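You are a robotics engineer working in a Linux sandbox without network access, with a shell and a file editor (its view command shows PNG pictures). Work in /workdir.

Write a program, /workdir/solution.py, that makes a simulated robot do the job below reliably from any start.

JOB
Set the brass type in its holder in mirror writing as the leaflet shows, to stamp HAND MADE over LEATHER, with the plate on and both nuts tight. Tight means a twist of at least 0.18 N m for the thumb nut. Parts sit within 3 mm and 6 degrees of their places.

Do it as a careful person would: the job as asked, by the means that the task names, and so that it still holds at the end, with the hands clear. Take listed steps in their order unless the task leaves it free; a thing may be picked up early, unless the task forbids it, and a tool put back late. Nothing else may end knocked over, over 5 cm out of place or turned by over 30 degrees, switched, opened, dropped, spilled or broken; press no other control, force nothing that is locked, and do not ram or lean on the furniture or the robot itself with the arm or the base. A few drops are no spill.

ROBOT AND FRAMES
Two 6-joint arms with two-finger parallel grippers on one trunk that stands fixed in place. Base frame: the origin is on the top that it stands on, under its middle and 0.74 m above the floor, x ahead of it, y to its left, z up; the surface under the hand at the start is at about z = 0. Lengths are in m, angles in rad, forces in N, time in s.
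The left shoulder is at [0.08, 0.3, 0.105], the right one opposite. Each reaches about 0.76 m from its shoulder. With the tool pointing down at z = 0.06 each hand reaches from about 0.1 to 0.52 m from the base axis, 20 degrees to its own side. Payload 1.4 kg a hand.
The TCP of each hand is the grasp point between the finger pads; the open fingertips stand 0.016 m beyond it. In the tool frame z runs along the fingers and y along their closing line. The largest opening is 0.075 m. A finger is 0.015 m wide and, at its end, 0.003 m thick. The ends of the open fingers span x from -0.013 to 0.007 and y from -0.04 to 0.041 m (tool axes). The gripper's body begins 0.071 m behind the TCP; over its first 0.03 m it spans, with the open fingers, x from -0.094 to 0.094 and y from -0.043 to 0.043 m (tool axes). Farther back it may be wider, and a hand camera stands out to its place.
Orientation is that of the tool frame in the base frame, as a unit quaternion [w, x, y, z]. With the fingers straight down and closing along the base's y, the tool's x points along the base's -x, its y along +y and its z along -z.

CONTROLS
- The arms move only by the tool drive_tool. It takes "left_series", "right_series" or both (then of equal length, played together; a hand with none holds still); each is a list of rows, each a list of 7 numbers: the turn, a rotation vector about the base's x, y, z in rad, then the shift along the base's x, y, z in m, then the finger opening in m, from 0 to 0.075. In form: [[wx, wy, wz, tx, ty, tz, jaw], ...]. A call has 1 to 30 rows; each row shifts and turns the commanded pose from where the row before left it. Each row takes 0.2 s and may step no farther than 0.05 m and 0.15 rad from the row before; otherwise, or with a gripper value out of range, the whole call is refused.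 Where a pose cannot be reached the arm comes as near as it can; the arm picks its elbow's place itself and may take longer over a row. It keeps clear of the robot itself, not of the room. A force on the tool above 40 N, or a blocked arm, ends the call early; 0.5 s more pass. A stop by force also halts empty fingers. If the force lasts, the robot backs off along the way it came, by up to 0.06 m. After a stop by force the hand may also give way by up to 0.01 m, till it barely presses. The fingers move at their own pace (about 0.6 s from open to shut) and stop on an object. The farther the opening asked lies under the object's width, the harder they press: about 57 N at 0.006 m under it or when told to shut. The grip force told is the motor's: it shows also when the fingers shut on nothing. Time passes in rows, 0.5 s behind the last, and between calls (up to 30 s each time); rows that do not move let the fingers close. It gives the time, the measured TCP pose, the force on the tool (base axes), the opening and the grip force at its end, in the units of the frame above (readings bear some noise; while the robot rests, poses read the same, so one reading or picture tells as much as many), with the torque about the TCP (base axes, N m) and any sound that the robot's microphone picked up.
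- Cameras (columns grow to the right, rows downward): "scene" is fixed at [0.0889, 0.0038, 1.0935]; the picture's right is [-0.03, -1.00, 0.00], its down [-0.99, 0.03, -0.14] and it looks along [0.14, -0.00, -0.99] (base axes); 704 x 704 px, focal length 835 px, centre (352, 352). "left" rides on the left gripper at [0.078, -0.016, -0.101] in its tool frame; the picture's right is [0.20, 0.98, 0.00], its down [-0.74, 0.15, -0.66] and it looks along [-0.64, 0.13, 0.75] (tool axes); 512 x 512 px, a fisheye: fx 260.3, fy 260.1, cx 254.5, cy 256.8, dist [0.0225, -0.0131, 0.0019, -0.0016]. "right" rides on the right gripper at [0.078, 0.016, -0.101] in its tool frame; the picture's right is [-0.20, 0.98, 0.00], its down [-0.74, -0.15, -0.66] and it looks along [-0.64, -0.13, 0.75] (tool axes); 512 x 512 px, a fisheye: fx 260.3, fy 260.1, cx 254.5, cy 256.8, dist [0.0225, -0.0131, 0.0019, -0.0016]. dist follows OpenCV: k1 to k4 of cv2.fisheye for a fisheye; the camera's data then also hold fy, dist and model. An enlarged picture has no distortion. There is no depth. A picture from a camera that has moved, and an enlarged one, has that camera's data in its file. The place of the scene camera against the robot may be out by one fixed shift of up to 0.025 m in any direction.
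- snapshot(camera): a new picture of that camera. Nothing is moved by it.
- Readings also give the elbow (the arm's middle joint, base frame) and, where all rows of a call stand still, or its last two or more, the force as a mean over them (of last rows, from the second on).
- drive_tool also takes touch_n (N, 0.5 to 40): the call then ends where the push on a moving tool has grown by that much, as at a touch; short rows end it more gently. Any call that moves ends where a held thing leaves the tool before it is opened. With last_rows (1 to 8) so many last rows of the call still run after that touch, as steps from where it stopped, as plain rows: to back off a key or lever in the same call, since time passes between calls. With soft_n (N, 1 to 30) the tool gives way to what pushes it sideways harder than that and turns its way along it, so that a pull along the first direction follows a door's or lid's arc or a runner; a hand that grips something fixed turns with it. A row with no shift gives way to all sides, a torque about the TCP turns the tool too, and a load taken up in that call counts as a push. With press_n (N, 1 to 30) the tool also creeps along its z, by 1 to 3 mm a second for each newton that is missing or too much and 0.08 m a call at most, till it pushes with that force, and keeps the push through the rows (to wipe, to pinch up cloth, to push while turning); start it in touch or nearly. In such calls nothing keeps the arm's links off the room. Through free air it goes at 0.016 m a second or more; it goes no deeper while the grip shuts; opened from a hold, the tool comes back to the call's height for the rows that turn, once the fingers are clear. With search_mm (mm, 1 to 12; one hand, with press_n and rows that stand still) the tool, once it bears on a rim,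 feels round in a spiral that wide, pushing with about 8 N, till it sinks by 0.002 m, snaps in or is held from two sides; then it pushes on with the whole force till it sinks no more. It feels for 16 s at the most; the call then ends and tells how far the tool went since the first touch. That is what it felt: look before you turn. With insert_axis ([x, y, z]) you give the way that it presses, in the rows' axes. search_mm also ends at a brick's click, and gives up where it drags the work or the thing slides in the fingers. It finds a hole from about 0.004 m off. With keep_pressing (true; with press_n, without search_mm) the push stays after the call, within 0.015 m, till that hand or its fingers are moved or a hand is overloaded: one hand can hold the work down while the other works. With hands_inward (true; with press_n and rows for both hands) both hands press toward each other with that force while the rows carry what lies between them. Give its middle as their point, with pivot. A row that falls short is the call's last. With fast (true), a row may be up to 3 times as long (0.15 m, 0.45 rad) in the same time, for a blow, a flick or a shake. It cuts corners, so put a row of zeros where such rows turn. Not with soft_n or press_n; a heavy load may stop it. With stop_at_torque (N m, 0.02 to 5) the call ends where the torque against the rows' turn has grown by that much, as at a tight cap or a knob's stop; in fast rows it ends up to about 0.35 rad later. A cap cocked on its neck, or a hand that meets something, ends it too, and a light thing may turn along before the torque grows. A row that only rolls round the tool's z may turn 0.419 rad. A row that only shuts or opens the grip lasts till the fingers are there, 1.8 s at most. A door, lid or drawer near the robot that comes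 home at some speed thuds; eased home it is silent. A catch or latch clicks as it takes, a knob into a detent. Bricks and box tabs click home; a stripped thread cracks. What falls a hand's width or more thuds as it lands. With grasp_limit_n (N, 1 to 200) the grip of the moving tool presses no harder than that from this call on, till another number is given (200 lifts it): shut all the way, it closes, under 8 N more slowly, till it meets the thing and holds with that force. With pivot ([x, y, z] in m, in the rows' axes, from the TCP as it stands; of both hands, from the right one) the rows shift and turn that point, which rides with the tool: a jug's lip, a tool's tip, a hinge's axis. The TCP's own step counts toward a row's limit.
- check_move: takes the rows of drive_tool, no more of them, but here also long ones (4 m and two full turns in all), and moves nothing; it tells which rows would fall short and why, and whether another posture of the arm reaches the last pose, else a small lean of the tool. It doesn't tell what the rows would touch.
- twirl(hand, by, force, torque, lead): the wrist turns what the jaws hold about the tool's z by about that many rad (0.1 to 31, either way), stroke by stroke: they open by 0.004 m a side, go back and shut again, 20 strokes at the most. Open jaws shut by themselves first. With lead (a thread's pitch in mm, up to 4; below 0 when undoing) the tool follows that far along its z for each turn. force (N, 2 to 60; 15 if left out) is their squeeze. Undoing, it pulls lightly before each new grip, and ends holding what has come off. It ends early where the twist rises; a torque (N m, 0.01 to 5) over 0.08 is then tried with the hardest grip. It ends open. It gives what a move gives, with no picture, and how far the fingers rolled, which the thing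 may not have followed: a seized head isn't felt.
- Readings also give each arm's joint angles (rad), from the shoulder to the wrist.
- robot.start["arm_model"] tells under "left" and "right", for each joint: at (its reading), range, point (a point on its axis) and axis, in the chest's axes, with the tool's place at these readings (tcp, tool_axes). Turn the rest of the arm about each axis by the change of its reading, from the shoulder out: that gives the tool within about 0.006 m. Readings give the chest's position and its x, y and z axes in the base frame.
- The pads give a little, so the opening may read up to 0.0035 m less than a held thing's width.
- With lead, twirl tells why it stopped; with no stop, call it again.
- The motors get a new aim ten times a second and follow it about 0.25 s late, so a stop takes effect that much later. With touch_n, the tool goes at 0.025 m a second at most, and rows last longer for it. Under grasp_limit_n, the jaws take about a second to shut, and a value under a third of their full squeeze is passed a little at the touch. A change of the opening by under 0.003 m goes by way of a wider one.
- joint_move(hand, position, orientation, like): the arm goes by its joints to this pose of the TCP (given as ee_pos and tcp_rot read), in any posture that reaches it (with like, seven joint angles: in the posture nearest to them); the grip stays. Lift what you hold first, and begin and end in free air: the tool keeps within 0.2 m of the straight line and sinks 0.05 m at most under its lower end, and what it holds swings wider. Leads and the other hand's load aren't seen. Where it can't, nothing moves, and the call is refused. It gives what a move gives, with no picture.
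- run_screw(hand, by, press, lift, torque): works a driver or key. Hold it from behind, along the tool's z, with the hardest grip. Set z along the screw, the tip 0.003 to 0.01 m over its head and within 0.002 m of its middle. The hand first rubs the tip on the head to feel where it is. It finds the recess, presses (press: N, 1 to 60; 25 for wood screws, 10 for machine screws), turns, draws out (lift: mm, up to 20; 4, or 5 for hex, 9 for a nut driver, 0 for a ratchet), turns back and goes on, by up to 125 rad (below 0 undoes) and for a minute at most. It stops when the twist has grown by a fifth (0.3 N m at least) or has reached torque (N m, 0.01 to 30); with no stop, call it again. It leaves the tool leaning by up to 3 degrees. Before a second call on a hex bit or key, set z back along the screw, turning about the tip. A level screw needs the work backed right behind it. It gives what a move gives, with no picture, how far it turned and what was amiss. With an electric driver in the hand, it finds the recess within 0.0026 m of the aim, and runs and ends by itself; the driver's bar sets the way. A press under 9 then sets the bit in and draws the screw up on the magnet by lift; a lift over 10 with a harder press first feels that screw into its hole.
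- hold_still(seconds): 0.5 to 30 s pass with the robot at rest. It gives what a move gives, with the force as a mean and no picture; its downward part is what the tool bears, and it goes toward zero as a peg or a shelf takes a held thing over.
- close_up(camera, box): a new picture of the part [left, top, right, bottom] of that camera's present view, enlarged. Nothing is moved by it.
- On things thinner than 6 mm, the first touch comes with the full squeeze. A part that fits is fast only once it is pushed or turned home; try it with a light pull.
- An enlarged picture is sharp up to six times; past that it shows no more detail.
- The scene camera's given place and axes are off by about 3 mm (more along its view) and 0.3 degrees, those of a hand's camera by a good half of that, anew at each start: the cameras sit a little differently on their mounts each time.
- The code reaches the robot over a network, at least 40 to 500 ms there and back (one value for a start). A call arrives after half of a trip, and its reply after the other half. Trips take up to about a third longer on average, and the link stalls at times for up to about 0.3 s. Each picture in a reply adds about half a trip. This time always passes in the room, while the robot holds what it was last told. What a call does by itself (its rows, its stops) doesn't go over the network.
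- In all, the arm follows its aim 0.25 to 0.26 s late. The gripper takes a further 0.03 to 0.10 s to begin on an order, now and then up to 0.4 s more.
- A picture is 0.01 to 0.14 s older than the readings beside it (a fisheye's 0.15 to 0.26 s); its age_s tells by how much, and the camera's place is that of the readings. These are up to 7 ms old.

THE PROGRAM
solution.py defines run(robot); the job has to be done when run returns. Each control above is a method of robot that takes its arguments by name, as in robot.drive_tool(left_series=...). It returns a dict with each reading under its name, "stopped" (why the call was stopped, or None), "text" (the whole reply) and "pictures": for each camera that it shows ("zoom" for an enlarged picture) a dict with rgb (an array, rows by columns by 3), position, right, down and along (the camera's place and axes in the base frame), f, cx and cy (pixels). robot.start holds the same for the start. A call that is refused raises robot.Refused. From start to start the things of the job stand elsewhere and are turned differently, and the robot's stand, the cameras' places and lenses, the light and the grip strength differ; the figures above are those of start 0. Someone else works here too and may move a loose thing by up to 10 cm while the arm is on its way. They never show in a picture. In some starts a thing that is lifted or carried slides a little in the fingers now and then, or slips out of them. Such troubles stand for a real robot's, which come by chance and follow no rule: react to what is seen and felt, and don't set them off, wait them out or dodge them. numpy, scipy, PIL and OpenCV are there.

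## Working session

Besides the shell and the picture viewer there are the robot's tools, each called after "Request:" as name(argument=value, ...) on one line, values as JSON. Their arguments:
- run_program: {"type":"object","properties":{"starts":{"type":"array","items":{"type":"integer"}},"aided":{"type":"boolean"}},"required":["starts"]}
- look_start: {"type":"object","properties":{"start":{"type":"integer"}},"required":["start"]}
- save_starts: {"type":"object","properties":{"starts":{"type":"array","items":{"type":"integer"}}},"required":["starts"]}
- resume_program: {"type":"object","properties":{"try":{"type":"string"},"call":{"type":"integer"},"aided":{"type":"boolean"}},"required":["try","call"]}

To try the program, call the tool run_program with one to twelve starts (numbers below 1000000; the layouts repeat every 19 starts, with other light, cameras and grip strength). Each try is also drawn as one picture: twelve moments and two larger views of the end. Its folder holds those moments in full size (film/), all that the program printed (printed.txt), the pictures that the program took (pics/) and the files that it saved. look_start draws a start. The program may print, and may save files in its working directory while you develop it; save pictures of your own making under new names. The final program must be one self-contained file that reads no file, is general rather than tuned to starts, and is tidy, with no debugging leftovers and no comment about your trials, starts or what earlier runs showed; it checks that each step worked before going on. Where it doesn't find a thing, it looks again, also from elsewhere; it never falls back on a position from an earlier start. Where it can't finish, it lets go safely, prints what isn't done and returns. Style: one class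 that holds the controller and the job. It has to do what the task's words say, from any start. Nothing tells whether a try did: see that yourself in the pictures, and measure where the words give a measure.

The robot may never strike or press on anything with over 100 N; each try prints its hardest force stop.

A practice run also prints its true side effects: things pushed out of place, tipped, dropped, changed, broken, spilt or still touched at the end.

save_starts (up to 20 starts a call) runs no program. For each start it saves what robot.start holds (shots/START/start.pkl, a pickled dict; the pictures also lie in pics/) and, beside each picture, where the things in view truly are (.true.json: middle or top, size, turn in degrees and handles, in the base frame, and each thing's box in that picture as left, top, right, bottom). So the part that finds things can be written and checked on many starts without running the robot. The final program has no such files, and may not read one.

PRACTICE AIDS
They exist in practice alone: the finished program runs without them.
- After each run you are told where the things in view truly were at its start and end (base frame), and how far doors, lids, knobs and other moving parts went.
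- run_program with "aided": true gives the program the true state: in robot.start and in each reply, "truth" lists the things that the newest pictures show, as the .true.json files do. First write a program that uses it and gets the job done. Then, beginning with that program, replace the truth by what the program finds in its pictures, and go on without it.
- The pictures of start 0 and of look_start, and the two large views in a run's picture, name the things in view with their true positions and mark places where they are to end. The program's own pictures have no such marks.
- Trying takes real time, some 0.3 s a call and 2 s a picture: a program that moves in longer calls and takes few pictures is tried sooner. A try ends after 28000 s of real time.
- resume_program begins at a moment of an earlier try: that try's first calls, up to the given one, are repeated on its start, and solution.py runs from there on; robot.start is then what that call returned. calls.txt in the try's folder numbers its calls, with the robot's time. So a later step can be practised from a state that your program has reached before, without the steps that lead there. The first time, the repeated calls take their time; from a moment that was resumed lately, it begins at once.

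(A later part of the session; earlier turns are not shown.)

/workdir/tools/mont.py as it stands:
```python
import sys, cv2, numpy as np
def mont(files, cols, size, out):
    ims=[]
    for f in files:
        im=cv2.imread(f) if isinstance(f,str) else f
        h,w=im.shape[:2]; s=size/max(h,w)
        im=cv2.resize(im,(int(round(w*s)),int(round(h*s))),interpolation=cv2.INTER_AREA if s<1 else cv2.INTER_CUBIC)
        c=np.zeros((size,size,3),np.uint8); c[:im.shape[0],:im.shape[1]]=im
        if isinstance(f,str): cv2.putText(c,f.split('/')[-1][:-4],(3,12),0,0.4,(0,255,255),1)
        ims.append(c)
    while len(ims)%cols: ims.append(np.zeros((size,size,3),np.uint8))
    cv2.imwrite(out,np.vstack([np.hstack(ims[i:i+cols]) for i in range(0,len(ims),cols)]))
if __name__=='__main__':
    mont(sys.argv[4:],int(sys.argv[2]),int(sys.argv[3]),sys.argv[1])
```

Request:
run_program(starts=[0,2,6,9], aided=true)

```text
start 0: the program ran to its end; ended at 232 s after 174 calls; force stops 0; side effects: none; picture: runs/004_start0/film.png
truly, at the start (base frame, m): type holder middle [0.305, -0.095, 0.027], turned -90.0 degrees; letter h type middle [0.206, -0.302, 0.009], turned -84.0 degrees; letter a type middle [0.423, -0.41, 0.025], turned 125.0 degrees; letter n type middle [0.219, -0.185, 0.013], turned -98.0 degrees; letter d type middle [0.189, 0.197, 0.013], turned 55.0 degrees; letter m type middle [0.208, -0.219, 0.013], turned -113.0 degrees; letter a type middle [0.375, 0.244, 0.025], turned 95.0 degrees; letter d type middle [0.293, 0.236, 0.025], turned 101.0 degrees; letter e type middle [0.372, 0.019, 0.025], turned -70.0 degrees; diamond type middle [0.502, 0.209, 0.013], turned 98.0 degrees; letter l type middle [0.518, -0.022, 0.008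], turned -137.0 degrees; letter e type middle [0.2, -0.34, 0.013], turned -3.0 degrees; letter a type middle [0.183, 0.001, 0.013], turned -1.0 degrees; letter t type middle [0.369, -0.03, 0.025], turned -155.0 degrees; letter e type middle [0.373, -0.071, 0.025], turned -125.0 degrees; letter r type middle [0.498, 0.142, 0.013], turned -67.0 degrees
truly, at the end (base frame, m): type holder middle [0.305, -0.095, 0.027], turned -90.0 degrees; letter h type middle [0.206, -0.302, 0.009], turned -84.0 degrees; letter a type middle [0.423, -0.41, 0.025], turned 125.0 degrees; letter n type middle [0.219, -0.185, 0.013], turned -98.0 degrees; letter d type middle [0.189, 0.197, 0.013], turned 55.0 degrees; letter m type middle [0.208, -0.219, 0.013], turned -113.0 degrees; letter a type middle [0.375, 0.244, 0.025], turned 95.0 degrees; letter d type middle [0.293, 0.236, 0.025], turned 101.0 degrees; letter e type middle [0.372, 0.019, 0.025], turned -70.0 degrees; diamond type middle [0.502, 0.209, 0.013], turned 98.0 degrees; letter l type middle [0.518, -0.022, 0.008], turned -137.0 degrees; letter e type middle [0.2, -0.34, 0.013], turned -3.0 degrees; letter a type middle [0.183, 0.001, 0.013], turned -1.0 degrees; letter t type middle [0.369, -0.03, 0.025], turned -155.0 degrees; letter h type middle [0.513, -0.407, 0.008], turned -61.0 degrees; letter e type middle [0.373, -0.071, 0.025], turned -125.0 degrees
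 [-1.1, -0.3, -0.2]
0 -0.002 [-0.5  1.3  1.7] [0.3 0.3 0.2] [0.9, 0.7, 0.6]
0 -0.002 [-0.4  0.5  1.4] [0.3 0.3 0.2] [0.4, 0.4, 1.1]
0 -0.002 [-0.2  0.9  1.6] [0.3 0.3 0.2] [0.7, -0.1, 0.1]
1 0.0005 [-0.2  0.4  1.6] [0.3 0.3 0.2] [0.9, -0.6, 0.0]
1 0.0005 [-0.7  0.7  1.6] [0.3 0.3 0.2] [0.1, -0.1, -0.3]
1 0.0005 [-0.6  0.2  1.6] [0.3 0.3 0.2] [-0.9, -0.7, -0.5]
1 0.0005 [-0.6  0.1  1.7] [0.2 0.4 0.1] [-1.3, -0.9, -0.5]
1 0.0005 [-0.6  0.   1.8] [0.3 0.3 0.2] [-0.2, -0.1, -0.1]
1 0.0005 [-0.5 -0.5  1.8] [0.3 0.3 0.2] [-0.2, -0.6, 0.6]
1 -0.0005 [-0.5  0.   1.9] [0.3 0.3 0.2] [-0.1, -0.1, -0.3]
1 -0.0005 [-0.5  0.5  1.9] [0.3 0.3 0.2] [-0.2, -0.8, -0.6]
1 -0.0005 [-0.5  1.   1.9] [0.3 0.3 0.2] [-0.2, 0.3, 0.2]
1 -0.0005 [-0.4  1.4  1.9] [0.3 0.2 0.2] [0.3, -0.6, 0.2]
1 -0.0005 [0.1 1.4 1.8] [0.3 0.2 0.1] [-1.0, -0.5, 0.2]
1 -0.0005 [0.1 1.9 1.8] [0.3 0.2 0.1] [-0.3, 0.0, 0.7]
1 -0.0005 [0.2 2.2 1.8] [0.3 0.2 0.1] [-0.2, 0.7, 0.4]
1 -0.0005 [0.2 2.7 1.8] [0.3 0.2 0.1] [-0.1, 0.5, 0.2]
1 0.002 [-0.4  1.7  2. ] [0.3 0.2 0.1] [0.5, 0.1, -0.1]
1 0.002 [-0.3  0.6  1.9] [0.3 0.3 0.1] [0.1, -0.7, -0.9]
1 0.002 [-0.3  0.6  1.2] [0.3 0.2 0.1] [0.6, -0.9, 1.6]
1 -0.002 [-0.2  1.5  1.4] [0.3 0.2 0.1] [0.0, 0.3, 0.2]
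1 -0.002 [0.  2.6 1.5] [0.3 0.3 0.1] [0.3, 0.2, 0.1]
1 -0.002 [-0.1  2.9  1.3] [ 0.3  0.3 -0. ] [-0.4, 0.6, -0.3]
2 0.0005 [-0.1  2.9  0.8] [ 0.3  0.3 -0. ] [1.0, 0.0, 0.4]
2 0.0005 [-0.2  2.1  0.8] [0.3 0.3 0.1] [0.4, 0.7, 0.1]
2 0.0005 [-0.4  2.2  0.3] [0.3 0.3 0.1] [0.2, -0.2, 0.0]
2 0.0005 [-1.   1.7 -0.1] [0.2 0.4 0.1] [0.0, 0.0, -0.5]
2 0.0005 [-1.   1.7 -0.6] [0.2 0.4 0.1] [0.2, 0.2, -0.1]
2 0.0005 [-0.9  1.5 -0.9] [0.2 0.4 0.1] [-0.8, 0.1, -1.2]
2 -0.0005 [-0.8  1.5 -0.4] [0.2 0.4 0.1] [-0.2, -0.7, 0.2]
2 -0.0005 [-0.8  1.5  0.2] [0.2 0.4 0.1] [-0.1, -0.6, 0.6]
2 -0.0005 [-0.8  1.5  0.7] [0.2 0.4 0.1] [0.5, 0.4, 0.1]
2 -0.0005 [-0.6  1.3  1.1] [0.2 0.4 0.1] [0.9, 0.5, 0.7]
2 -0.0005 [-0.2  1.4  1.5] [0.3 0.3 0.1] [0.1, -0.2, 0.3]
2 -0.0005 [-0.2  1.4  2. ] [0.3 0.3 0.1] [-0.6, 0.9, 0.0]
2 -0.0005 [-0.2  1.4  2.5] [0.3 0.3 0.1] [0.3, -0.3, -0.1]
2 -0.0005 [-0.5  1.2  2. ] [0.3 0.3 0.1] [1.1, -0.1, 0.2]
2 0.002 [-0.8  1.5  1. ] [0.2 0.4 0.2] [-0.6, -1.0, -1.6]
2 0.002 [-0.7  1.6 -0.2] [0.2 0.4 0.2] [-0.3, -0.3, -0.4]
2 0.002 [0.1 1.9 0.6] [0.3 0.3 0.2] [-0.6, 0.5, 0.4]
2 -0.002 [0.3 1.8 2.3] [0.3 0.2 0.2] [-0.7, 0.1, 0.3]
2 -0.002 [-0.1  1.3  2.3] [0.3 0.3 0.2] [0.5, 0.5, 0.9]
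2 -0.002 [0.8 2.1 2.9] [0.3 0.1 0.2] [0.6, 0.3, 0.6]
257.9458441734314 232.2

start 2: the program ran to its end; ended at 194 s after 176 calls; force stops 0; side effects: none; picture: runs/004_start2/film.png
truly, at the start (base frame, m): type holder middle [0.305, 0.005, 0.027], turned -90.0 degrees; letter h type middle [0.262, -0.278, 0.025], turned 162.0 degrees; letter a type middle [0.242, -0.068, 0.025], turned -29.0 degrees; letter n type middle [0.51, 0.067, 0.009], turned 114.0 degrees; letter d type middle [0.446, 0.263, 0.025], turned -12.0 degrees; letter m type middle [0.42, 0.374, 0.013], turned -166.0 degrees; letter a type middle [0.223, 0.221, 0.009], turned -158.0 degrees; letter d type middle [0.523, 0.304, 0.008], turned -165.0 degrees; letter e type middle [0.185, 0.15, 0.013], turned -175.0 degrees; diamond type middle [0.214, 0.331, 0.013], turned -107.0 degrees; letter l type middle [0.447, -0.196, 0.025], turned 131.0 degrees; letter e type middle [0.215, -0.195, 0.013], turned -19.0 degrees; letter a type middle [0.204, -0.238, 0.013], turned -177.0 degrees; letter t type middle [0.506, -0.228, 0.013], turned -109.0 degrees; letter h type middle [0.345, -0.369, 0.013], turned 36.0 degrees; letter e type middle [0.187, -0.125, 0.013], turned 77.0 degrees
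truly, at the end (base frame, m): type holder middle [0.305, 0.005, 0.027], turned -90.0 degrees; letter h type middle [0.262, -0.278, 0.025], turned 162.0 degrees; letter a type middle [0.242, -0.068, 0.025], turned -29.0 degrees; letter n type middle [0.51, 0.067, 0.009], turned 114.0 degrees; letter d type middle [0.446, 0.263, 0.025], turned -12.0 degrees; letter m type middle [0.42, 0.374, 0.013], turned -166.0 degrees; letter a type middle [0.223, 0.221, 0.009], turned -158.0 degrees; letter d type middle [0.523, 0.304, 0.008], turned -165.0 degrees; letter e type middle [0.185, 0.15, 0.013], turned -175.0 degrees; diamond type middle [0.214, 0.331, 0.013], turned -107.0 degrees; letter l type middle [0.447, -0.196, 0.025], turned 131.0 degrees; letter e type middle [0.215, -0.195, 0.013], turned -19.0 degrees; letter a type middle [0.204, -0.238, 0.013], turned -177.0 degrees; letter t type middle [0.506, -0.228, 0.013], turned -109.0 degrees; letter h type middle [0.345, -0.369, 0.013], turned 36.0 degrees; letter e type middle [0.187, -0.125, 0.013], turned 77.0 degrees
.1 -0.2] [0.5, -0.3, -0.7]
0 -0.002 [1.4 1.1 0.7] [ 0.2  0.1 -0.2] [1.2, 1.5, 0.3]
1 0.0005 [1.3 0.8 0.8] [ 0.2  0.1 -0.2] [0.6, 0.6, 0.4]
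1 0.0005 [1.1 0.9 0.5] [ 0.2  0.1 -0.2] [-0.4, -0.5, 0.0]
1 0.0005 [1.1 0.4 0.5] [ 0.2  0.1 -0.2] [0.6, 0.3, -0.1]
1 0.0005 [ 0.3  0.  -0.4] [ 0.2  0.1 -0.2] [1.0, -0.6, 0.3]
1 0.0005 [ 0.3 -0.6 -0.4] [ 0.2  0.1 -0.2] [0.6, -0.4, 0.9]
1 0.0005 [-0.1 -0.5 -0.4] [ 0.2  0.1 -0.2] [-0.8, -1.0, -0.4]
1 -0.0005 [-0.1  0.  -0.4] [ 0.2  0.1 -0.2] [0.3, 0.0, 0.4]
1 -0.0005 [-0.1  0.5 -0.4] [ 0.2  0.1 -0.2] [0.4, 0.5, 0.0]
1 -0.0005 [ 0.1  0.7 -0.4] [ 0.2  0.1 -0.2] [-0.2, -0.2, 0.8]
1 -0.0005 [ 0.1  1.2 -0.4] [ 0.2  0.1 -0.2] [-0.2, 0.7, -0.6]
1 -0.0005 [ 0.1  1.7 -0.4] [ 0.2  0.1 -0.2] [0.3, 0.4, 0.7]
1 -0.0005 [ 0.4  1.6 -0.4] [ 0.2  0.1 -0.3] [0.5, -0.4, 0.2]
1 -0.0005 [ 1.   1.  -0.2] [ 0.2  0.1 -0.3] [0.3, 0.7, 1.3]
1 -0.0005 [ 0.9  1.6 -0.2] [ 0.2  0.1 -0.3] [0.7, 0.9, 0.0]
1 0.002 [ 0.1  0.4 -0.2] [ 0.2  0.1 -0.2] [-1.0, -0.8, 0.2]
1 0.002 [-0.8 -0.1 -0.5] [ 0.2  0.1 -0.2] [0.6, -0.3, 0.6]
1 0.002 [-1.3 -0.7 -0.4] [ 0.1  0.1 -0. ] [-0.9, -0.4, -0.1]
1 -0.002 [-0.9  0.8 -0.4] [ 0.2  0.2 -0.2] [-1.0, -1.0, -0.3]
1 -0.002 [-0.4  1.8 -0.3] [ 0.2  0.2 -0.2] [0.4, 1.2, 0.5]
1 -0.002 [ 0.8  2.  -0.2] [ 0.1  0.1 -0.3] [0.6, 1.0, 0.2]
2 0.0005 [ 0.   1.9 -0.6] [ 0.2  0.2 -0.2] [1.4, -0.1, 0.8]
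2 0.0005 [ 0.3  1.8 -1. ] [ 0.1  0.1 -0.3] [-0.4, 1.1, 0.3]
2 0.0005 [ 0.3  1.8 -1.5] [ 0.1  0.1 -0.3] [0.2, -0.6, 0.3]
2 0.0005 [ 0.5  1.4 -2. ] [ 0.1  0.1 -0.3] [0.0, 0.5, 0.8]
2 0.0005 [ 0.2  1.7 -2.3] [ 0.2  0.1 -0.2] [2.2, 0.6, 0.1]
2 0.0005 [ 0.3  1.7 -2.9] [ 0.2  0.1 -0.2] [0.3, 0.0, 0.1]
2 -0.0005 [ 0.3  1.7 -2.4] [ 0.2  0.1 -0.2] [0.9, -0.5, 0.4]
2 -0.0005 [ 0.1  1.9 -1.4] [ 0.2  0.1 -0.2] [0.3, 0.0, 0.1]
2 -0.0005 [ 0.2  1.7 -0.9] [ 0.2  0.1 -0.2] [1.5, 0.6, 0.9]
2 -0.0005 [ 0.2  1.7 -0.5] [ 0.2  0.1 -0.2] [0.8, 0.2, 1.3]
2 -0.0005 [-0.2  1.3 -0.2] [ 0.2  0.1 -0.3] [-0.2, 0.2, -1.1]
2 -0.0005 [-0.3  1.7  0.3] [ 0.2  0.1 -0.3] [0.0, 0.9, 0.4]
2 -0.0005 [-0.3  2.   0.1] [ 0.2  0.1 -0.2] [-0.9, -0.4, 0.6]
2 -0.0005 [-0.3  2.   0.6] [ 0.2  0.1 -0.2] [0.1, 0.4, -0.3]
2 0.002 [-0.4  1.2 -1.1] [ 0.1  0.1 -0.2] [-0.3, -0.3, -0.8]
2 0.002 [ 0.1  1.7 -0.3] [ 0.2  0.1 -0.2] [-0.5, -0.1, 0.0]
2 0.002 [ 0.9  2.  -0.4] [ 0.3 -0.1 -0.2] [-0.7, 0.7, -0.7]
2 -0.002 [1.1 2.4 1.5] [ 0.3 -0.1 -0.2] [0.1, -0.2, 0.0]
2 -0.002 [0.9 2.2 1.7] [ 0.3 -0.1 -0.2] [0.0, 0.4, 0.0]
2 -0.002 [0.4 1.7 1.1] [ 0.2  0.1 -0.2] [1.9, 0.3, -0.5]
239.50384092330933 194.3

start 6: the program ran to its end; ended at 222 s after 176 calls; force stops 0; side effects: none; picture: runs/004_start6/film.png
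truly, at the start (base frame, m): type holder middle [0.255, 0.005, 0.027], turned -90.0 degrees; letter a type middle [0.475, -0.229, 0.008], turned -86.0 degrees; letter n type middle [0.32, 0.02, 0.025], turned 36.0 degrees; letter d type middle [0.324, 0.262, 0.025], turned -48.0 degrees; letter m type middle [0.191, 0.219, 0.025], turned -164.0 degrees; letter a type middle [0.325, 0.338, 0.025], turned 108.0 degrees; letter d type middle [0.135, 0.013, 0.013], turned -173.0 degrees; letter e type middle [0.199, -0.052, 0.025], turned 162.0 degrees; diamond type middle [0.487, 0.244, 0.013], turned 107.0 degrees; letter l type middle [0.318, 0.076, 0.025], turned 37.0 degrees; letter e type middle [0.204, -0.228, 0.025], turned -95.0 degrees; letter a type middle [0.4, -0.289, 0.025], turned 25.0 degrees; letter t type middle [0.201, -0.27, 0.025], turned -50.0 degrees; letter h type middle [0.454, -0.139, 0.013], turned 102.0 degrees; letter e type middle [0.354, -0.227, 0.025], turned 25.0 degrees; letter r type middle [0.134, 0.199, 0.013], turned 116.0 degrees
truly, at the end (base frame, m): type holder middle [0.255, 0.005, 0.027], turned -90.0 degrees; letter h type middle [0.164, -0.343, 0.013], turned -21.0 degrees; letter a type middle [0.475, -0.229, 0.008], turned -86.0 degrees; letter n type middle [0.32, 0.02, 0.025], turned 36.0 degrees; letter d type middle [0.324, 0.262, 0.025], turned -48.0 degrees; letter m type middle [0.191, 0.219, 0.025], turned -164.0 degrees; letter a type middle [0.325, 0.338, 0.025], turned 108.0 degrees; letter d type middle [0.067, -0.039, 0.013], turned -172.0 degrees; letter e type middle [0.199, -0.052, 0.025], turned 162.0 degrees; diamond type middle [0.487, 0.244, 0.013], turned 107.0 degrees; letter l type middle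 [0.318, 0.076, 0.025], turned 37.0 degrees; letter e type middle [0.204, -0.228, 0.025], turned -95.0 degrees; letter a type middle [0.4, -0.289, 0.025], turned 25.0 degrees; letter t type middle [0.201, -0.27, 0.025], turned -50.0 degrees; letter h type middle [0.454, -0.139, 0.013], turned 102.0 degrees; letter e type middle [0.354, -0.227, 0.025], turned 25.0 degrees
.4]
0 -0.002 [-1.1 -0.1 -0.1] [ 0.2 -0.2 -0. ] [-0.4, 0.5, 0.9]
1 0.0005 [-1.1 -0.6 -0.1] [ 0.2 -0.2 -0. ] [0.3, -0.1, 0.3]
1 0.0005 [-1.8 -0.2  0. ] [ 0.3 -0.1 -0. ] [1.8, 0.7, 0.1]
1 0.0005 [-1.8 -0.1  0.1] [ 0.3 -0.1 -0. ] [0.5, -0.6, -0.1]
1 0.0005 [-1.8 -0.7  0.2] [ 0.3 -0.1 -0.2] [0.6, -0.5, 0.6]
1 0.0005 [-1.8 -1.2  0.2] [ 0.3 -0.1 -0.2] [0.3, -0.1, 0.4]
1 0.0005 [-2.2 -1.   0. ] [ 0.3 -0.1 -0. ] [0.0, -0.1, 0.2]
1 -0.0005 [-2.2 -0.5  0. ] [ 0.3 -0.1 -0. ] [0.1, -0.6, 0.7]
1 -0.0005 [-2.  -0.6  0. ] [ 0.3 -0.1 -0.2] [-0.5, 0.3, 0.1]
1 -0.0005 [-2.1  0.   0. ] [ 0.3 -0.1 -0.2] [0.5, 0.1, 0.3]
1 -0.0005 [-1.9  0.1  0. ] [ 0.3 -0.1 -0.2] [0.1, 0.6, -0.6]
1 -0.0005 [-1.9  0.7  0. ] [ 0.2 -0.2 -0.2] [-0.3, 1.5, 0.1]
1 -0.0005 [-1.7  0.5 -0.1] [ 0.2 -0.2 -0.2] [0.3, 0.9, 0.3]
1 -0.0005 [-1.9  1.   0. ] [ 0.2 -0.2 -0.2] [0.3, 0.7, 0.3]
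1 -0.0005 [-1.9  1.5  0. ] [ 0.2 -0.2 -0.2] [0.1, 0.5, -0.3]
1 0.002 [-2.  -0.1 -0.1] [ 0.1 -0.1 -0. ] [-0.9, 0.6, -0.6]
1 0.002 [-2.8 -0.5  0.1] [ 0.3 -0.1 -0. ] [0.6, 0.1, 0.2]
1 0.002 [-3.3 -1.3 -0.1] [ 0.3 -0.1 -0.2] [-1.0, -1.6, -0.3]
1 -0.002 [-3.1  0.   0.1] [ 0.3 -0.1 -0.2] [0.0, 0.9, 0.5]
1 -0.002 [-2.4  0.4  0.1] [ 0.1 -0.1 -0.2] [0.6, 0.3, 0.8]
1 -0.002 [-2.9  0.5 -0.1] [ 0.1 -0.1 -0.2] [-0.6, 0.7, -0.3]
2 0.0005 [-3.4  0.7 -0.4] [ 0.1 -0.1 -0. ] [-0.7, -0.2, 0.0]
2 0.0005 [-3.3  0.7 -0.9] [ 0.1 -0.1 -0. ] [-0.3, -0.2, -0.3]
2 0.0005 [-3.1  0.3 -1.5] [ 0.1 -0.1 -0. ] [0.2, -0.9, -0.7]
2 0.0005 [-2.8  0.2 -0.7] [ 0.1 -0.1 -0. ] [0.2, 0.3, 0.6]
2 0.0005 [-2.8  0.3 -1.2] [ 0.2 -0.2 -0. ] [-0.2, -0.4, -0.8]
2 0.0005 [-2.9  0.1 -0.9] [ 0.1 -0.1 -0. ] [-1.6, -0.3, -0.3]
2 -0.0005 [-2.3  0.5 -0.7] [ 0.3 -0.2 -0. ] [0.0, -0.7, 0.2]
2 -0.0005 [-2.4  0.5 -0.2] [ 0.3 -0.2 -0. ] [-1.1, -0.2, -0.3]
2 -0.0005 [-2.3  0.5  0.3] [ 0.3 -0.2 -0. ] [0.3, 0.2, 0.5]
2 -0.0005 [-2.2  0.5  0.3] [ 0.3 -0.2 -0. ] [1.2, 0.5, 0.5]
2 -0.0005 [-1.6  1.1  0.7] [ 0.3 -0.3 -0. ] [-0.5, 0.3, -0.9]
2 -0.0005 [-2.5  0.6  0.5] [ 0.1 -0.1 -0. ] [0.9, 0.6, 0.6]
2 -0.0005 [-2.3  1.   0.7] [ 0.2 -0.2 -0. ] [0.2, 0.9, -0.5]
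2 -0.0005 [-3.2  1.   0.7] [ 0.2 -0.2  0.1] [1.4, -0.8, 0.7]
2 0.002 [-3.6 -0.2 -1.9] [ 0.1 -0.1 -0.2] [1.2, 1.3, 0.2]
2 0.002 [-4.  -0.5 -2. ] [ 0.1  0.1 -0.2] [-0.4, 0.0, -1.3]
2 0.002 [-3.6  0.5 -1.9] [0.1 0.  0.1] [0.3, 0.2, -1.2]
2 -0.002 [-2.4  0.9 -0.6] [ 0.2 -0.2 -0. ] [0.2, 0.1, -0.1]
2 -0.002 [-2.   0.6  0.6] [ 0.3 -0.3 -0.2] [0.6, 1.4, -0.1]
2 -0.002 [-2.8  0.7  0.3] [ 0.2 -0.2 -0. ] [0.2, 0.4, 0.6]
263.99403500556946 221.6

start 9: the program ran to its end; ended at 190 s after 176 calls; force stops 0; side effects: none; picture: runs/004_start9/film.png
truly, at the start (base frame, m): type holder middle [0.305, -0.045, 0.027], turned -90.0 degrees; letter h type middle [0.214, -0.075, 0.013], turned -149.0 degrees; letter a type middle [0.297, -0.368, 0.025], turned -147.0 degrees; letter n type middle [0.205, 0.027, 0.013], turned 47.0 degrees; letter d type middle [0.377, -0.059, 0.025], turned 56.0 degrees; letter m type middle [0.218, -0.164, 0.013], turned 134.0 degrees; letter a type middle [0.28, 0.143, 0.025], turned 73.0 degrees; letter d type middle [0.404, 0.289, 0.025], turned 158.0 degrees; letter e type middle [0.196, 0.247, 0.009], turned 73.0 degrees; diamond type middle [0.245, 0.093, 0.025], turned 20.0 degrees; letter l type middle [0.372, -0.167, 0.025], turned 102.0 degrees; letter e type middle [0.389, -0.353, 0.025], turned 154.0 degrees; letter a type middle [0.373, -0.125, 0.025], turned 155.0 degrees; letter t type middle [0.294, -0.271, 0.025], turned 144.0 degrees; letter h type middle [0.324, -0.33, 0.025], turned -78.0 degrees; letter e type middle [0.511, -0.084, 0.013], turned 9.0 degrees
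truly, at the end (base frame, m): type holder middle [0.305, -0.045, 0.027], turned -90.0 degrees; letter h type middle [0.214, -0.075, 0.013], turned -149.0 degrees; letter a type middle [0.297, -0.368, 0.025], turned -147.0 degrees; letter n type middle [0.205, 0.027, 0.013], turned 47.0 degrees; letter d type middle [0.377, -0.059, 0.025], turned 56.0 degrees; letter m type middle [0.218, -0.164, 0.013], turned 134.0 degrees; letter a type middle [0.28, 0.143, 0.025], turned 73.0 degrees; letter d type middle [0.404, 0.289, 0.025], turned 158.0 degrees; letter e type middle [0.196, 0.247, 0.009], turned 73.0 degrees; diamond type middle [0.245, 0.093, 0.025], turned 20.0 degrees; letter l type middle [0.372, -0.167, 0.025], turned 102.0 degrees; letter e type middle [0.389, -0.353, 0.025], turned 154.0 degrees; letter a type middle [0.373, -0.125, 0.025], turned 155.0 degrees; letter t type middle [0.294, -0.271, 0.025], turned 144.0 degrees; letter h type middle [0.324, -0.33, 0.025], turned -78.0 degrees; letter e type middle [0.511, -0.084, 0.013], turned 9.0 degrees
0.002 [ 0.5 -0.2  1.5] [-0.1  0.3 -0. ] [0.6, -0.3, -0.9]
1 0.0005 [-0.3 -0.1  1.5] [-0.1  0.4 -0. ] [-0.9, -1.0, -0.6]
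1 0.0005 [-0.2 -0.7  1.5] [-0.1  0.4 -0. ] [0.2, -0.2, -0.1]
1 0.0005 [-0.6 -0.6  1.6] [-0.1  0.4 -0. ] [2.0, 0.0, -0.1]
1 0.0005 [-0.5 -0.8  1.6] [-0.1  0.4  0.1] [-0.5, -0.2, 0.4]
1 0.0005 [-0.3 -0.5  1.8] [-0.1  0.3 -0. ] [0.0, 0.6, 0.2]
1 0.0005 [-0.7 -0.2  1.9] [-0.1  0.3  0.1] [1.0, -0.1, -0.1]
1 -0.0005 [-0.4  0.   1.8] [-0.1  0.3 -0. ] [0.3, 0.8, 1.0]
1 -0.0005 [-0.4  0.5  1.8] [-0.1  0.3 -0. ] [0.3, -0.8, 0.4]
1 -0.0005 [-0.4  0.4  1.8] [-0.1  0.3 -0. ] [-1.0, -0.2, 0.5]
1 -0.0005 [-0.3  0.6  1.8] [-0.1  0.3 -0.2] [1.0, 0.5, -0.7]
1 -0.0005 [-0.6  0.8  1.9] [-0.1  0.4 -0.2] [1.0, 0.3, 0.0]
1 -0.0005 [-0.6  1.1  1.7] [-0.1  0.4 -0.2] [1.3, 0.0, 0.6]
1 -0.0005 [-1.   0.   1.6] [-0.1  0.3 -0.2] [1.2, 1.5, 0.8]
1 -0.0005 [-1.1  0.7  1.6] [-0.1  0.3 -0.2] [0.7, 0.2, 0.4]
1 0.002 [-1.2 -0.7  1.5] [-0.1  0.3 -0. ] [-0.5, 0.1, -0.8]
1 0.002 [-1.6 -1.3  1.5] [-0.1  0.3 -0. ] [0.7, -0.7, -0.7]
1 0.002 [-2.5 -1.7  1.4] [-0.1  0.3 -0. ] [-0.1, -0.5, 0.1]
1 -0.002 [-1.3 -0.2  2.3] [-0.1  0.3 -0. ] [-1.4, 0.3, -0.1]
1 -0.002 [-0.6  0.5  2.1] [-0.1  0.3 -0.2] [0.2, 0.2, 0.0]
1 -0.002 [-0.4  0.6  1.9] [-0.1  0.3 -0.2] [0.3, 1.0, -0.6]
2 0.0005 [-0.7  0.3  1.6] [-0.1  0.3 -0.2] [0.5, 0.8, -0.2]
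2 0.0005 [-0.7  0.3  1.1] [-0.1  0.3 -0.2] [0.1, -0.2, 0.3]
2 0.0005 [-0.8  0.4  0.6] [-0.1  0.4 -0. ] [0.1, 0.2, -0.3]
2 0.0005 [-1.2  0.3  0.5] [-0.1  0.4 -0. ] [-0.2, 0.2, -0.5]
2 0.0005 [-0.9  0.1  0.4] [-0.1  0.4 -0. ] [-1.0, 1.2, -0.2]
2 0.0005 [-0.9  0.1 -0.1] [-0.1  0.4 -0. ] [0.0, 0.7, -0.2]
2 -0.0005 [-0.8  0.1  0.4] [-0.1  0.4 -0. ] [0.3, -1.2, -0.3]
2 -0.0005 [-0.9  0.3  1. ] [-0.1  0.4 -0. ] [0.3, 0.2, 0.9]
2 -0.0005 [-0.8  0.8  1.2] [-0.1  0.3 -0. ] [1.4, -0.2, -0.5]
2 -0.0005 [-0.8  0.7  1.7] [-0.1  0.3 -0. ] [-0.7, 0.4, 0.3]
2 -0.0005 [-0.8  0.7  2.2] [-0.1  0.3 -0. ] [0.6, 0.5, -0.9]
2 -0.0005 [-0.4  0.7  2.2] [-0.1  0.3 -0. ] [0.5, -0.4, 0.1]
2 -0.0005 [-0.4  0.7  2.8] [-0.1  0.3 -0. ] [0.2, -0.3, -0.2]
2 -0.0005 [-0.2  0.8  2.8] [ 0.1  0.3 -0. ] [-0.3, -0.5, 1.1]
2 0.002 [-0.7  0.3  1.1] [-0.1  0.3 -0. ] [-0.7, -0.5, -0.6]
2 0.002 [-1.1  0.2  0.1] [-0.1  0.4 -0. ] [-0.3, -0.3, 0.2]
2 0.002 [-1.1  0.8  0.3] [-0.1  0.4  0.2] [-0.7, -1.5, -0.4]
2 -0.002 [-0.6  0.2  2.2] [-0.1  0.3 -0. ] [0.1, 0.6, -0.3]
2 -0.002 [-0.4  1.   2.6] [0.1 0.1 0.1] [-0.4, -0.5, 0.4]
2 -0.002 [-0.3  1.1  3.1] [0.1 0.1 0.1] [1.5, 0.5, 1.5]
233.74141216278076 189.6
```

```bash
cd /workdir; ls -la runs/004_start*/log.pkl; head -3 runs/004_start0/printed.txt; python3 tools/mont.py /tmp/a.png 4 380 $(ls runs/004_start0/pics/*_right.png | tail -8)
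```

```text
-rw-r--r-- 1 agent agent 34678065 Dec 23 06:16 runs/004_start0/log.pkl
-rw-r--r-- 1 agent agent 34678065 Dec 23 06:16 runs/004_start2/log.pkl
-rw-r--r-- 1 agent agent 34678065 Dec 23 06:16 runs/004_start6/log.pkl
-rw-r--r-- 1 agent agent 34678065 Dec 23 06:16 runs/004_start9/log.pkl
left 109.93115377426147 82.4
right 212.45249581336975 168.8
0 0.0005 [-0.7  2.7  2.2] [ 0.2  0.5 -0. ] [0.3, 0.5, 0.8]
```

View /tmp/a.png

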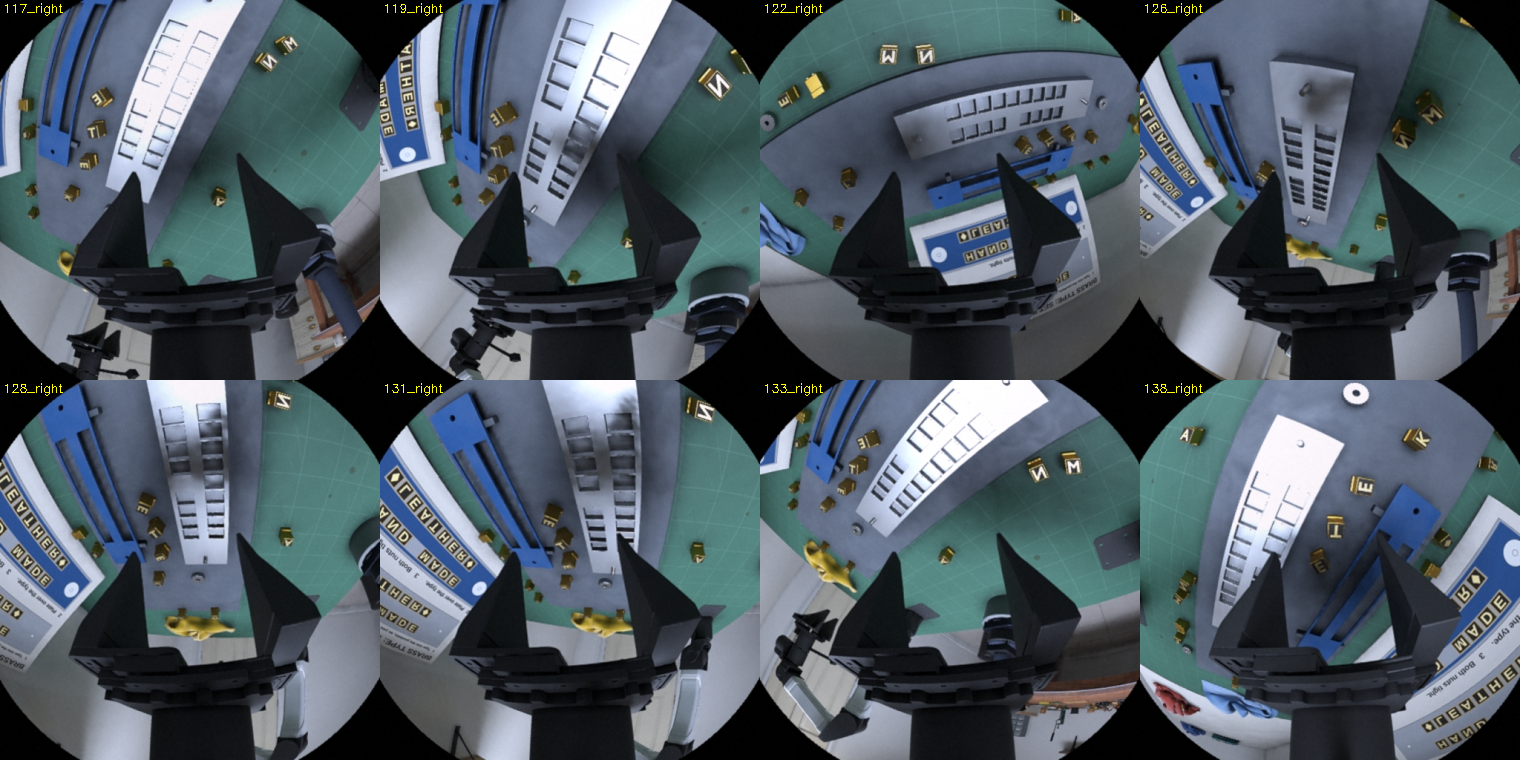

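```bash
cd /workdir; cat > tools/u.py <<'EOF'
import json, cv2, numpy as np, pickle, sys
sys.path.insert(0,'/workdir'); sys.path.insert(0,'/workdir/tools')
from mont import mont
np.set_printoptions(precision=4,suppress=True,linewidth=170)
def load(f):
    c=json.load(open(f[:-4]+'.json'))
    c={k:(np.array(v) if isinstance(v,list) else v) for k,v in c.items()}
    c['rgb']=cv2.imread(f)[:,:,::-1].copy(); return c
def proj(c,P):
    d=np.atleast_2d(P)-c['position']; x,y,z=d@c['right'],d@c['down'],d@c['along']
    if 'dist' in c:
        r=np.hypot(x,y)+1e-12; t=np.arctan2(r,z); k=c['dist']; td=t*(1+k[0]*t**2+k[1]*t**4+k[2]*t**6+k[3]*t**8)
        return np.c_[c['cx']+c['f']*td*x/r,c['cy']+c['fy']*td*y/r]
    return np.c_[c['cx']+c['f']*x/z,c['cy']+c['f']*y/z]
def rect(c,ctr,half,res,ax=(0,-1,0),ay=(-1,0,0)):
    u=np.arange(-half[0],half[0],res); v=np.arange(-half[1],half[1],res); U,V=np.meshgrid(u,v)
    P=np.array(ctr)+U.reshape(-1,1)*np.array(ax)+V.reshape(-1,1)*np.array(ay)
    m=proj(c,P).astype(np.float32).reshape(*U.shape,2)
    return cv2.remap(c['rgb'],m[...,0],m[...,1],cv2.INTER_CUBIC)
EOF
python3 - <<'EOF'
import sys; sys.path.insert(0,'tools')
from u import *
from scipy.signal import find_peaks
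A=load('runs/002_start0/pics/001_zoom.png');B=load('runs/002_start0/pics/002_zoom.png');C=load('runs/002_start0/pics/003_zoom.png')
def edges(prof,half,res,h=4):
    g=np.gradient(prof); pk,_=find_peaks(np.abs(g),height=h); return [(round((-half+p*res)*1000,1),int(g[p])) for p in pk]
res=.0001
for c in (A,B):
    r=rect(c,(0.305,-0.095,0.024),(0.16,0.05),res).astype(float).mean(2)
    col=r[:,900:910].mean(1) if c is A else r[:,2270:2280].mean(1)
    print('v',edges(col,.05,res,2))
    for row in (330,500,660): print('h',row,edges(r[row:row+10].mean(0),.16,res,2.5))
r=rect(C,(0.44,-0.095,0.024),(0.16,0.07),res); cv2.imwrite('/tmp/a.png',r[::2,::2,::-1]); r=r.astype(float)[...,2]
for row in (560,700,740,900): print('h',row,edges(r[row:row+10].mean(0),.16,res,2.5))
for col in (400,1200): print('v',col,edges(r[:,col:col+10].mean(1),.07,res,2.5))
EOF
```

```text
v [(np.float64(-27.8), -5), (np.float64(-27.3), 50), (np.float64(-22.2), 2), (np.float64(-21.7), -37), (np.float64(-21.2), 3), (np.float64(-20.2), -5), (np.float64(-19.7), 48), (np.float64(-19.4), -4), (np.float64(-0.7), -24), (np.float64(-0.2), 23), (np.float64(12.6), -36), (np.float64(13.1), 9), (np.float64(13.9), -2), (np.float64(14.5), 27), (np.float64(33.9), -34), (np.float64(34.2), 38), (np.float64(39.4), -49), (np.float64(39.9), 6), (np.float64(42.1), 2)]
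h 330 [(np.float64(-133.3), 26), (np.float64(-133.0), -2), (np.float64(-132.3), -3), (np.float64(-131.7), 46), (np.float64(-76.4), 2), (np.float64(-75.9), -49), (np.float64(-75.4), 38), (np.float64(-75.0), -2), (np.float64(-74.2), 3), (np.float64(-73.4), 2), (np.float64(-59.1), -54), (np.float64(-58.4), 43), (np.float64(-56.6), -38), (np.float64(-56.3), 34), (np.float64(-56.0), -4), (np.float64(-54.9), 2), (np.float64(-54.4), 2), (np.float64(-40.0), -43), (np.float64(-39.1), 43), (np.float64(-38.6), -2), (np.float64(-37.9), 2), (np.float64(-37.4), -44), (np.float64(-37.1), 24), (np.float64(-36.6), -2), (np.float64(-35.8), 2), (np.float64(-35.3), 2), (np.float64(-35.1), 2), (np.float64(-20.9), -35), (np.float64(-19.9), 36), (np.float64(-18.7), 3), (np.float64(-18.2), -28), (np.float64(-17.7), 19), (np.float64(-16.3), 3), (np.float64(-1.8), -33), (np.float64(-0.7), 38), (np.float64(-0.1), -2), (np.float64(19.9), -96)]
h 500 [(np.float64(-133.7), 26), (np.float64(-132.1), -6), (np.float64(-131.6), 58), (np.float64(-131.1), -2), (np.float64(-114.3), -3), (np.float64(-112.7), 2), (np.float64(19.1), -103)]
h 660 [(np.float64(-134.2), 31), (np.float64(-132.1), -3), (np.float64(-131.5), 44), (np.float64(-75.7), -47), (np.float64(-75.3), 40), (np.float64(-74.6), 2), (np.float64(-74.2), 3), (np.float64(-58.9), -39), (np.float64(-58.2), 53), (np.float64(-56.5), -46), (np.float64(-56.2), 30), (np.float64(-55.0), 3), (np.float64(-39.7), -40), (np.float64(-38.9), 38), (np.float64(-37.2), -42), (np.float64(-36.9), 31), (np.float64(-36.4), -3), (np.float64(-21.2), 3), (np.float64(-20.7), -38), (np.float64(-20.2), 6), (np.float64(-19.7), 34), (np.float64(-18.0), -31), (np.float64(-17.6), 28), (np.float64(-2.1), 3), (np.float64(-1.6), -43), (np.float64(-1.2), 6), (np.float64(-0.5), 39), (np.float64(1.2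), -28), (np.float64(1.7), 27), (np.float64(17.5), -51), (np.float64(18.0), 8), (np.float64(18.3), -46)]
v [(np.float64(-28.7), -4), (np.float64(-28.3), 42), (np.float64(-27.9), -3), (np.float64(-27.7), -2), (np.float64(-23.0), 5), (np.float64(-22.6), -40), (np.float64(-22.2), 4), (np.float64(-21.2), -4), (np.float64(-20.7), 48), (np.float64(-1.6), -26), (np.float64(-1.1), 26), (np.float64(11.2), 3), (np.float64(11.7), -38), (np.float64(12.2), 8), (np.float64(13.0), -3), (np.float64(13.5), 30), (np.float64(32.5), 2), (np.float64(33.0), -30), (np.float64(33.3), 34), (np.float64(33.8), -2), (np.float64(38.5), -43), (np.float64(39.0), 5), (np.float64(41.2), 2)]
h 330 [(np.float64(10.7), 105), (np.float64(11.0), -7), (np.float64(20.3), -36), (np.float64(20.7), 19), (np.float64(22.2), 3), (np.float64(35.9), 3), (np.float64(36.4), -35), (np.float64(36.9), 6), (np.float64(37.8), 33), (np.float64(38.4), -3), (np.float64(39.1), 3), (np.float64(39.6), -32), (np.float64(39.9), 21), (np.float64(40.4), -2), (np.float64(41.0), 2), (np.float64(55.0), 3), (np.float64(55.5), -33), (np.float64(56.0), 6), (np.float64(56.6), -6), (np.float64(57.1), 34), (np.float64(57.6), -3), (np.float64(58.3), 4), (np.float64(58.8), -32), (np.float64(59.1), 20), (np.float64(74.7), -37), (np.float64(75.2), 4), (np.float64(76.3), 32), (np.float64(78.1), -28), (np.float64(78.4), 23), (np.float64(93.8), -32), (np.float64(94.3), 3), (np.float64(95.1), -4), (np.float64(95.6), 42), (np.float64(151.5), -29)]
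h 500 [(np.float64(9.9), 108), (np.float64(133.7), -11), (np.float64(133.9), -11), (np.float64(134.1), -10), (np.float64(135.1), 18), (np.float64(135.9), 2), (np.float64(138.3), -13), (np.float64(138.9), 18), (np.float64(151.6), -35), (np.float64(152.1), 4)]
h 660 [(np.float64(9.2), 110), (np.float64(9.5), -4), (np.float64(17.1), 2), (np.float64(17.5), -41), (np.float64(17.9), 5), (np.float64(18.3), -4), (np.float64(18.7), 44), (np.float64(20.5), -32), (np.float64(20.9), 26), (np.float64(36.6), -31), (np.float64(37.2), 4), (np.float64(37.5), -6), (np.float64(38.0), 39), (np.float64(38.5), -2), (np.float64(39.2), 2), (np.float64(39.7), -35), (np.float64(40.1), 27), (np.float64(40.5), -2), (np.float64(55.8), -31), (np.float64(56.3), 5), (np.float64(56.8), -5), (np.float64(57.3), 37), (np.float64(57.8), -4), (np.float64(58.5), 3), (np.float64(59.0), -37), (np.float64(59.3), 30), (np.float64(59.8), -3), (np.float64(74.9), -41), (np.float64(75.4), 5), (np.float64(76.5), 36), (np.float64(78.3), -41), (np.float64(78.6), 36), (np.float64(78.9), -2), (np.float64(94.0), -45), (np.float64(94.5), 5), (np.float64(95.8), 33), (np.float64(151.2), 3), (np.float64(151.7), -40), (np.float64(152.2), 3)]
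h 560 [(np.float64(-156.4), 66), (np.float64(-156.1), -7), (np.float64(-130.4), 14), (np.float64(-77.5), -21), (np.float64(-0.6), -37)]
h 700 [(np.float64(-156.7), 65), (np.float64(-156.4), -5), (np.float64(-130.3), 14), (np.float64(-77.4), -20), (np.float64(-1.2), -47)]
h 740 [(np.float64(-156.8), 65), (np.float64(-156.5), -6), (np.float64(-130.3), 12), (np.float64(-1.7), 9), (np.float64(-1.4), -81)]
h 900 [(np.float64(-157.2), 65), (np.float64(-156.9), -7), (np.float64(-130.2), 13), (np.float64(-77.2), -21), (np.float64(-2.4), 3), (np.float64(-2.1), -32)]
v 400 [(np.float64(-34.4), -7), (np.float64(-33.8), 7), (np.float64(-33.5), 6), (np.float64(-19.2), 7), (np.float64(-18.9), -5), (np.float64(-18.6), 10), (np.float64(39.6), 8), (np.float64(40.1), -25), (np.float64(41.3), -7), (np.float64(42.8), 4), (np.float64(69.8), -52)]
v 1200 [(np.float64(-34.9), -3), (np.float64(-34.4), 7), (np.float64(-19.6), -4), (np.float64(-19.3), 13), (np.float64(-16.9), 6), (np.float64(-16.4), -23), (np.float64(-14.2), 2), (np.float64(-13.3), 5), (np.float64(1.7), -3), (np.float64(2.2), 16), (np.float64(17.5), 5), (np.float64(18.0), -21), (np.float64(19.2), -4), (np.float64(20.4), 2), (np.float64(20.8), 2), (np.float64(21.1), 2), (np.float64(21.3), 2), (np.float64(21.5), 2), (np.float64(35.7), 2), (np.float64(36.1), -5), (np.float64(36.5), 15), (np.float64(39.0), 3), (np.float64(39.6), -20), (np.float64(40.6), -2), (np.float64(42.4), 2), (np.float64(42.7), 2), (np.float64(43.4), 2)]
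```

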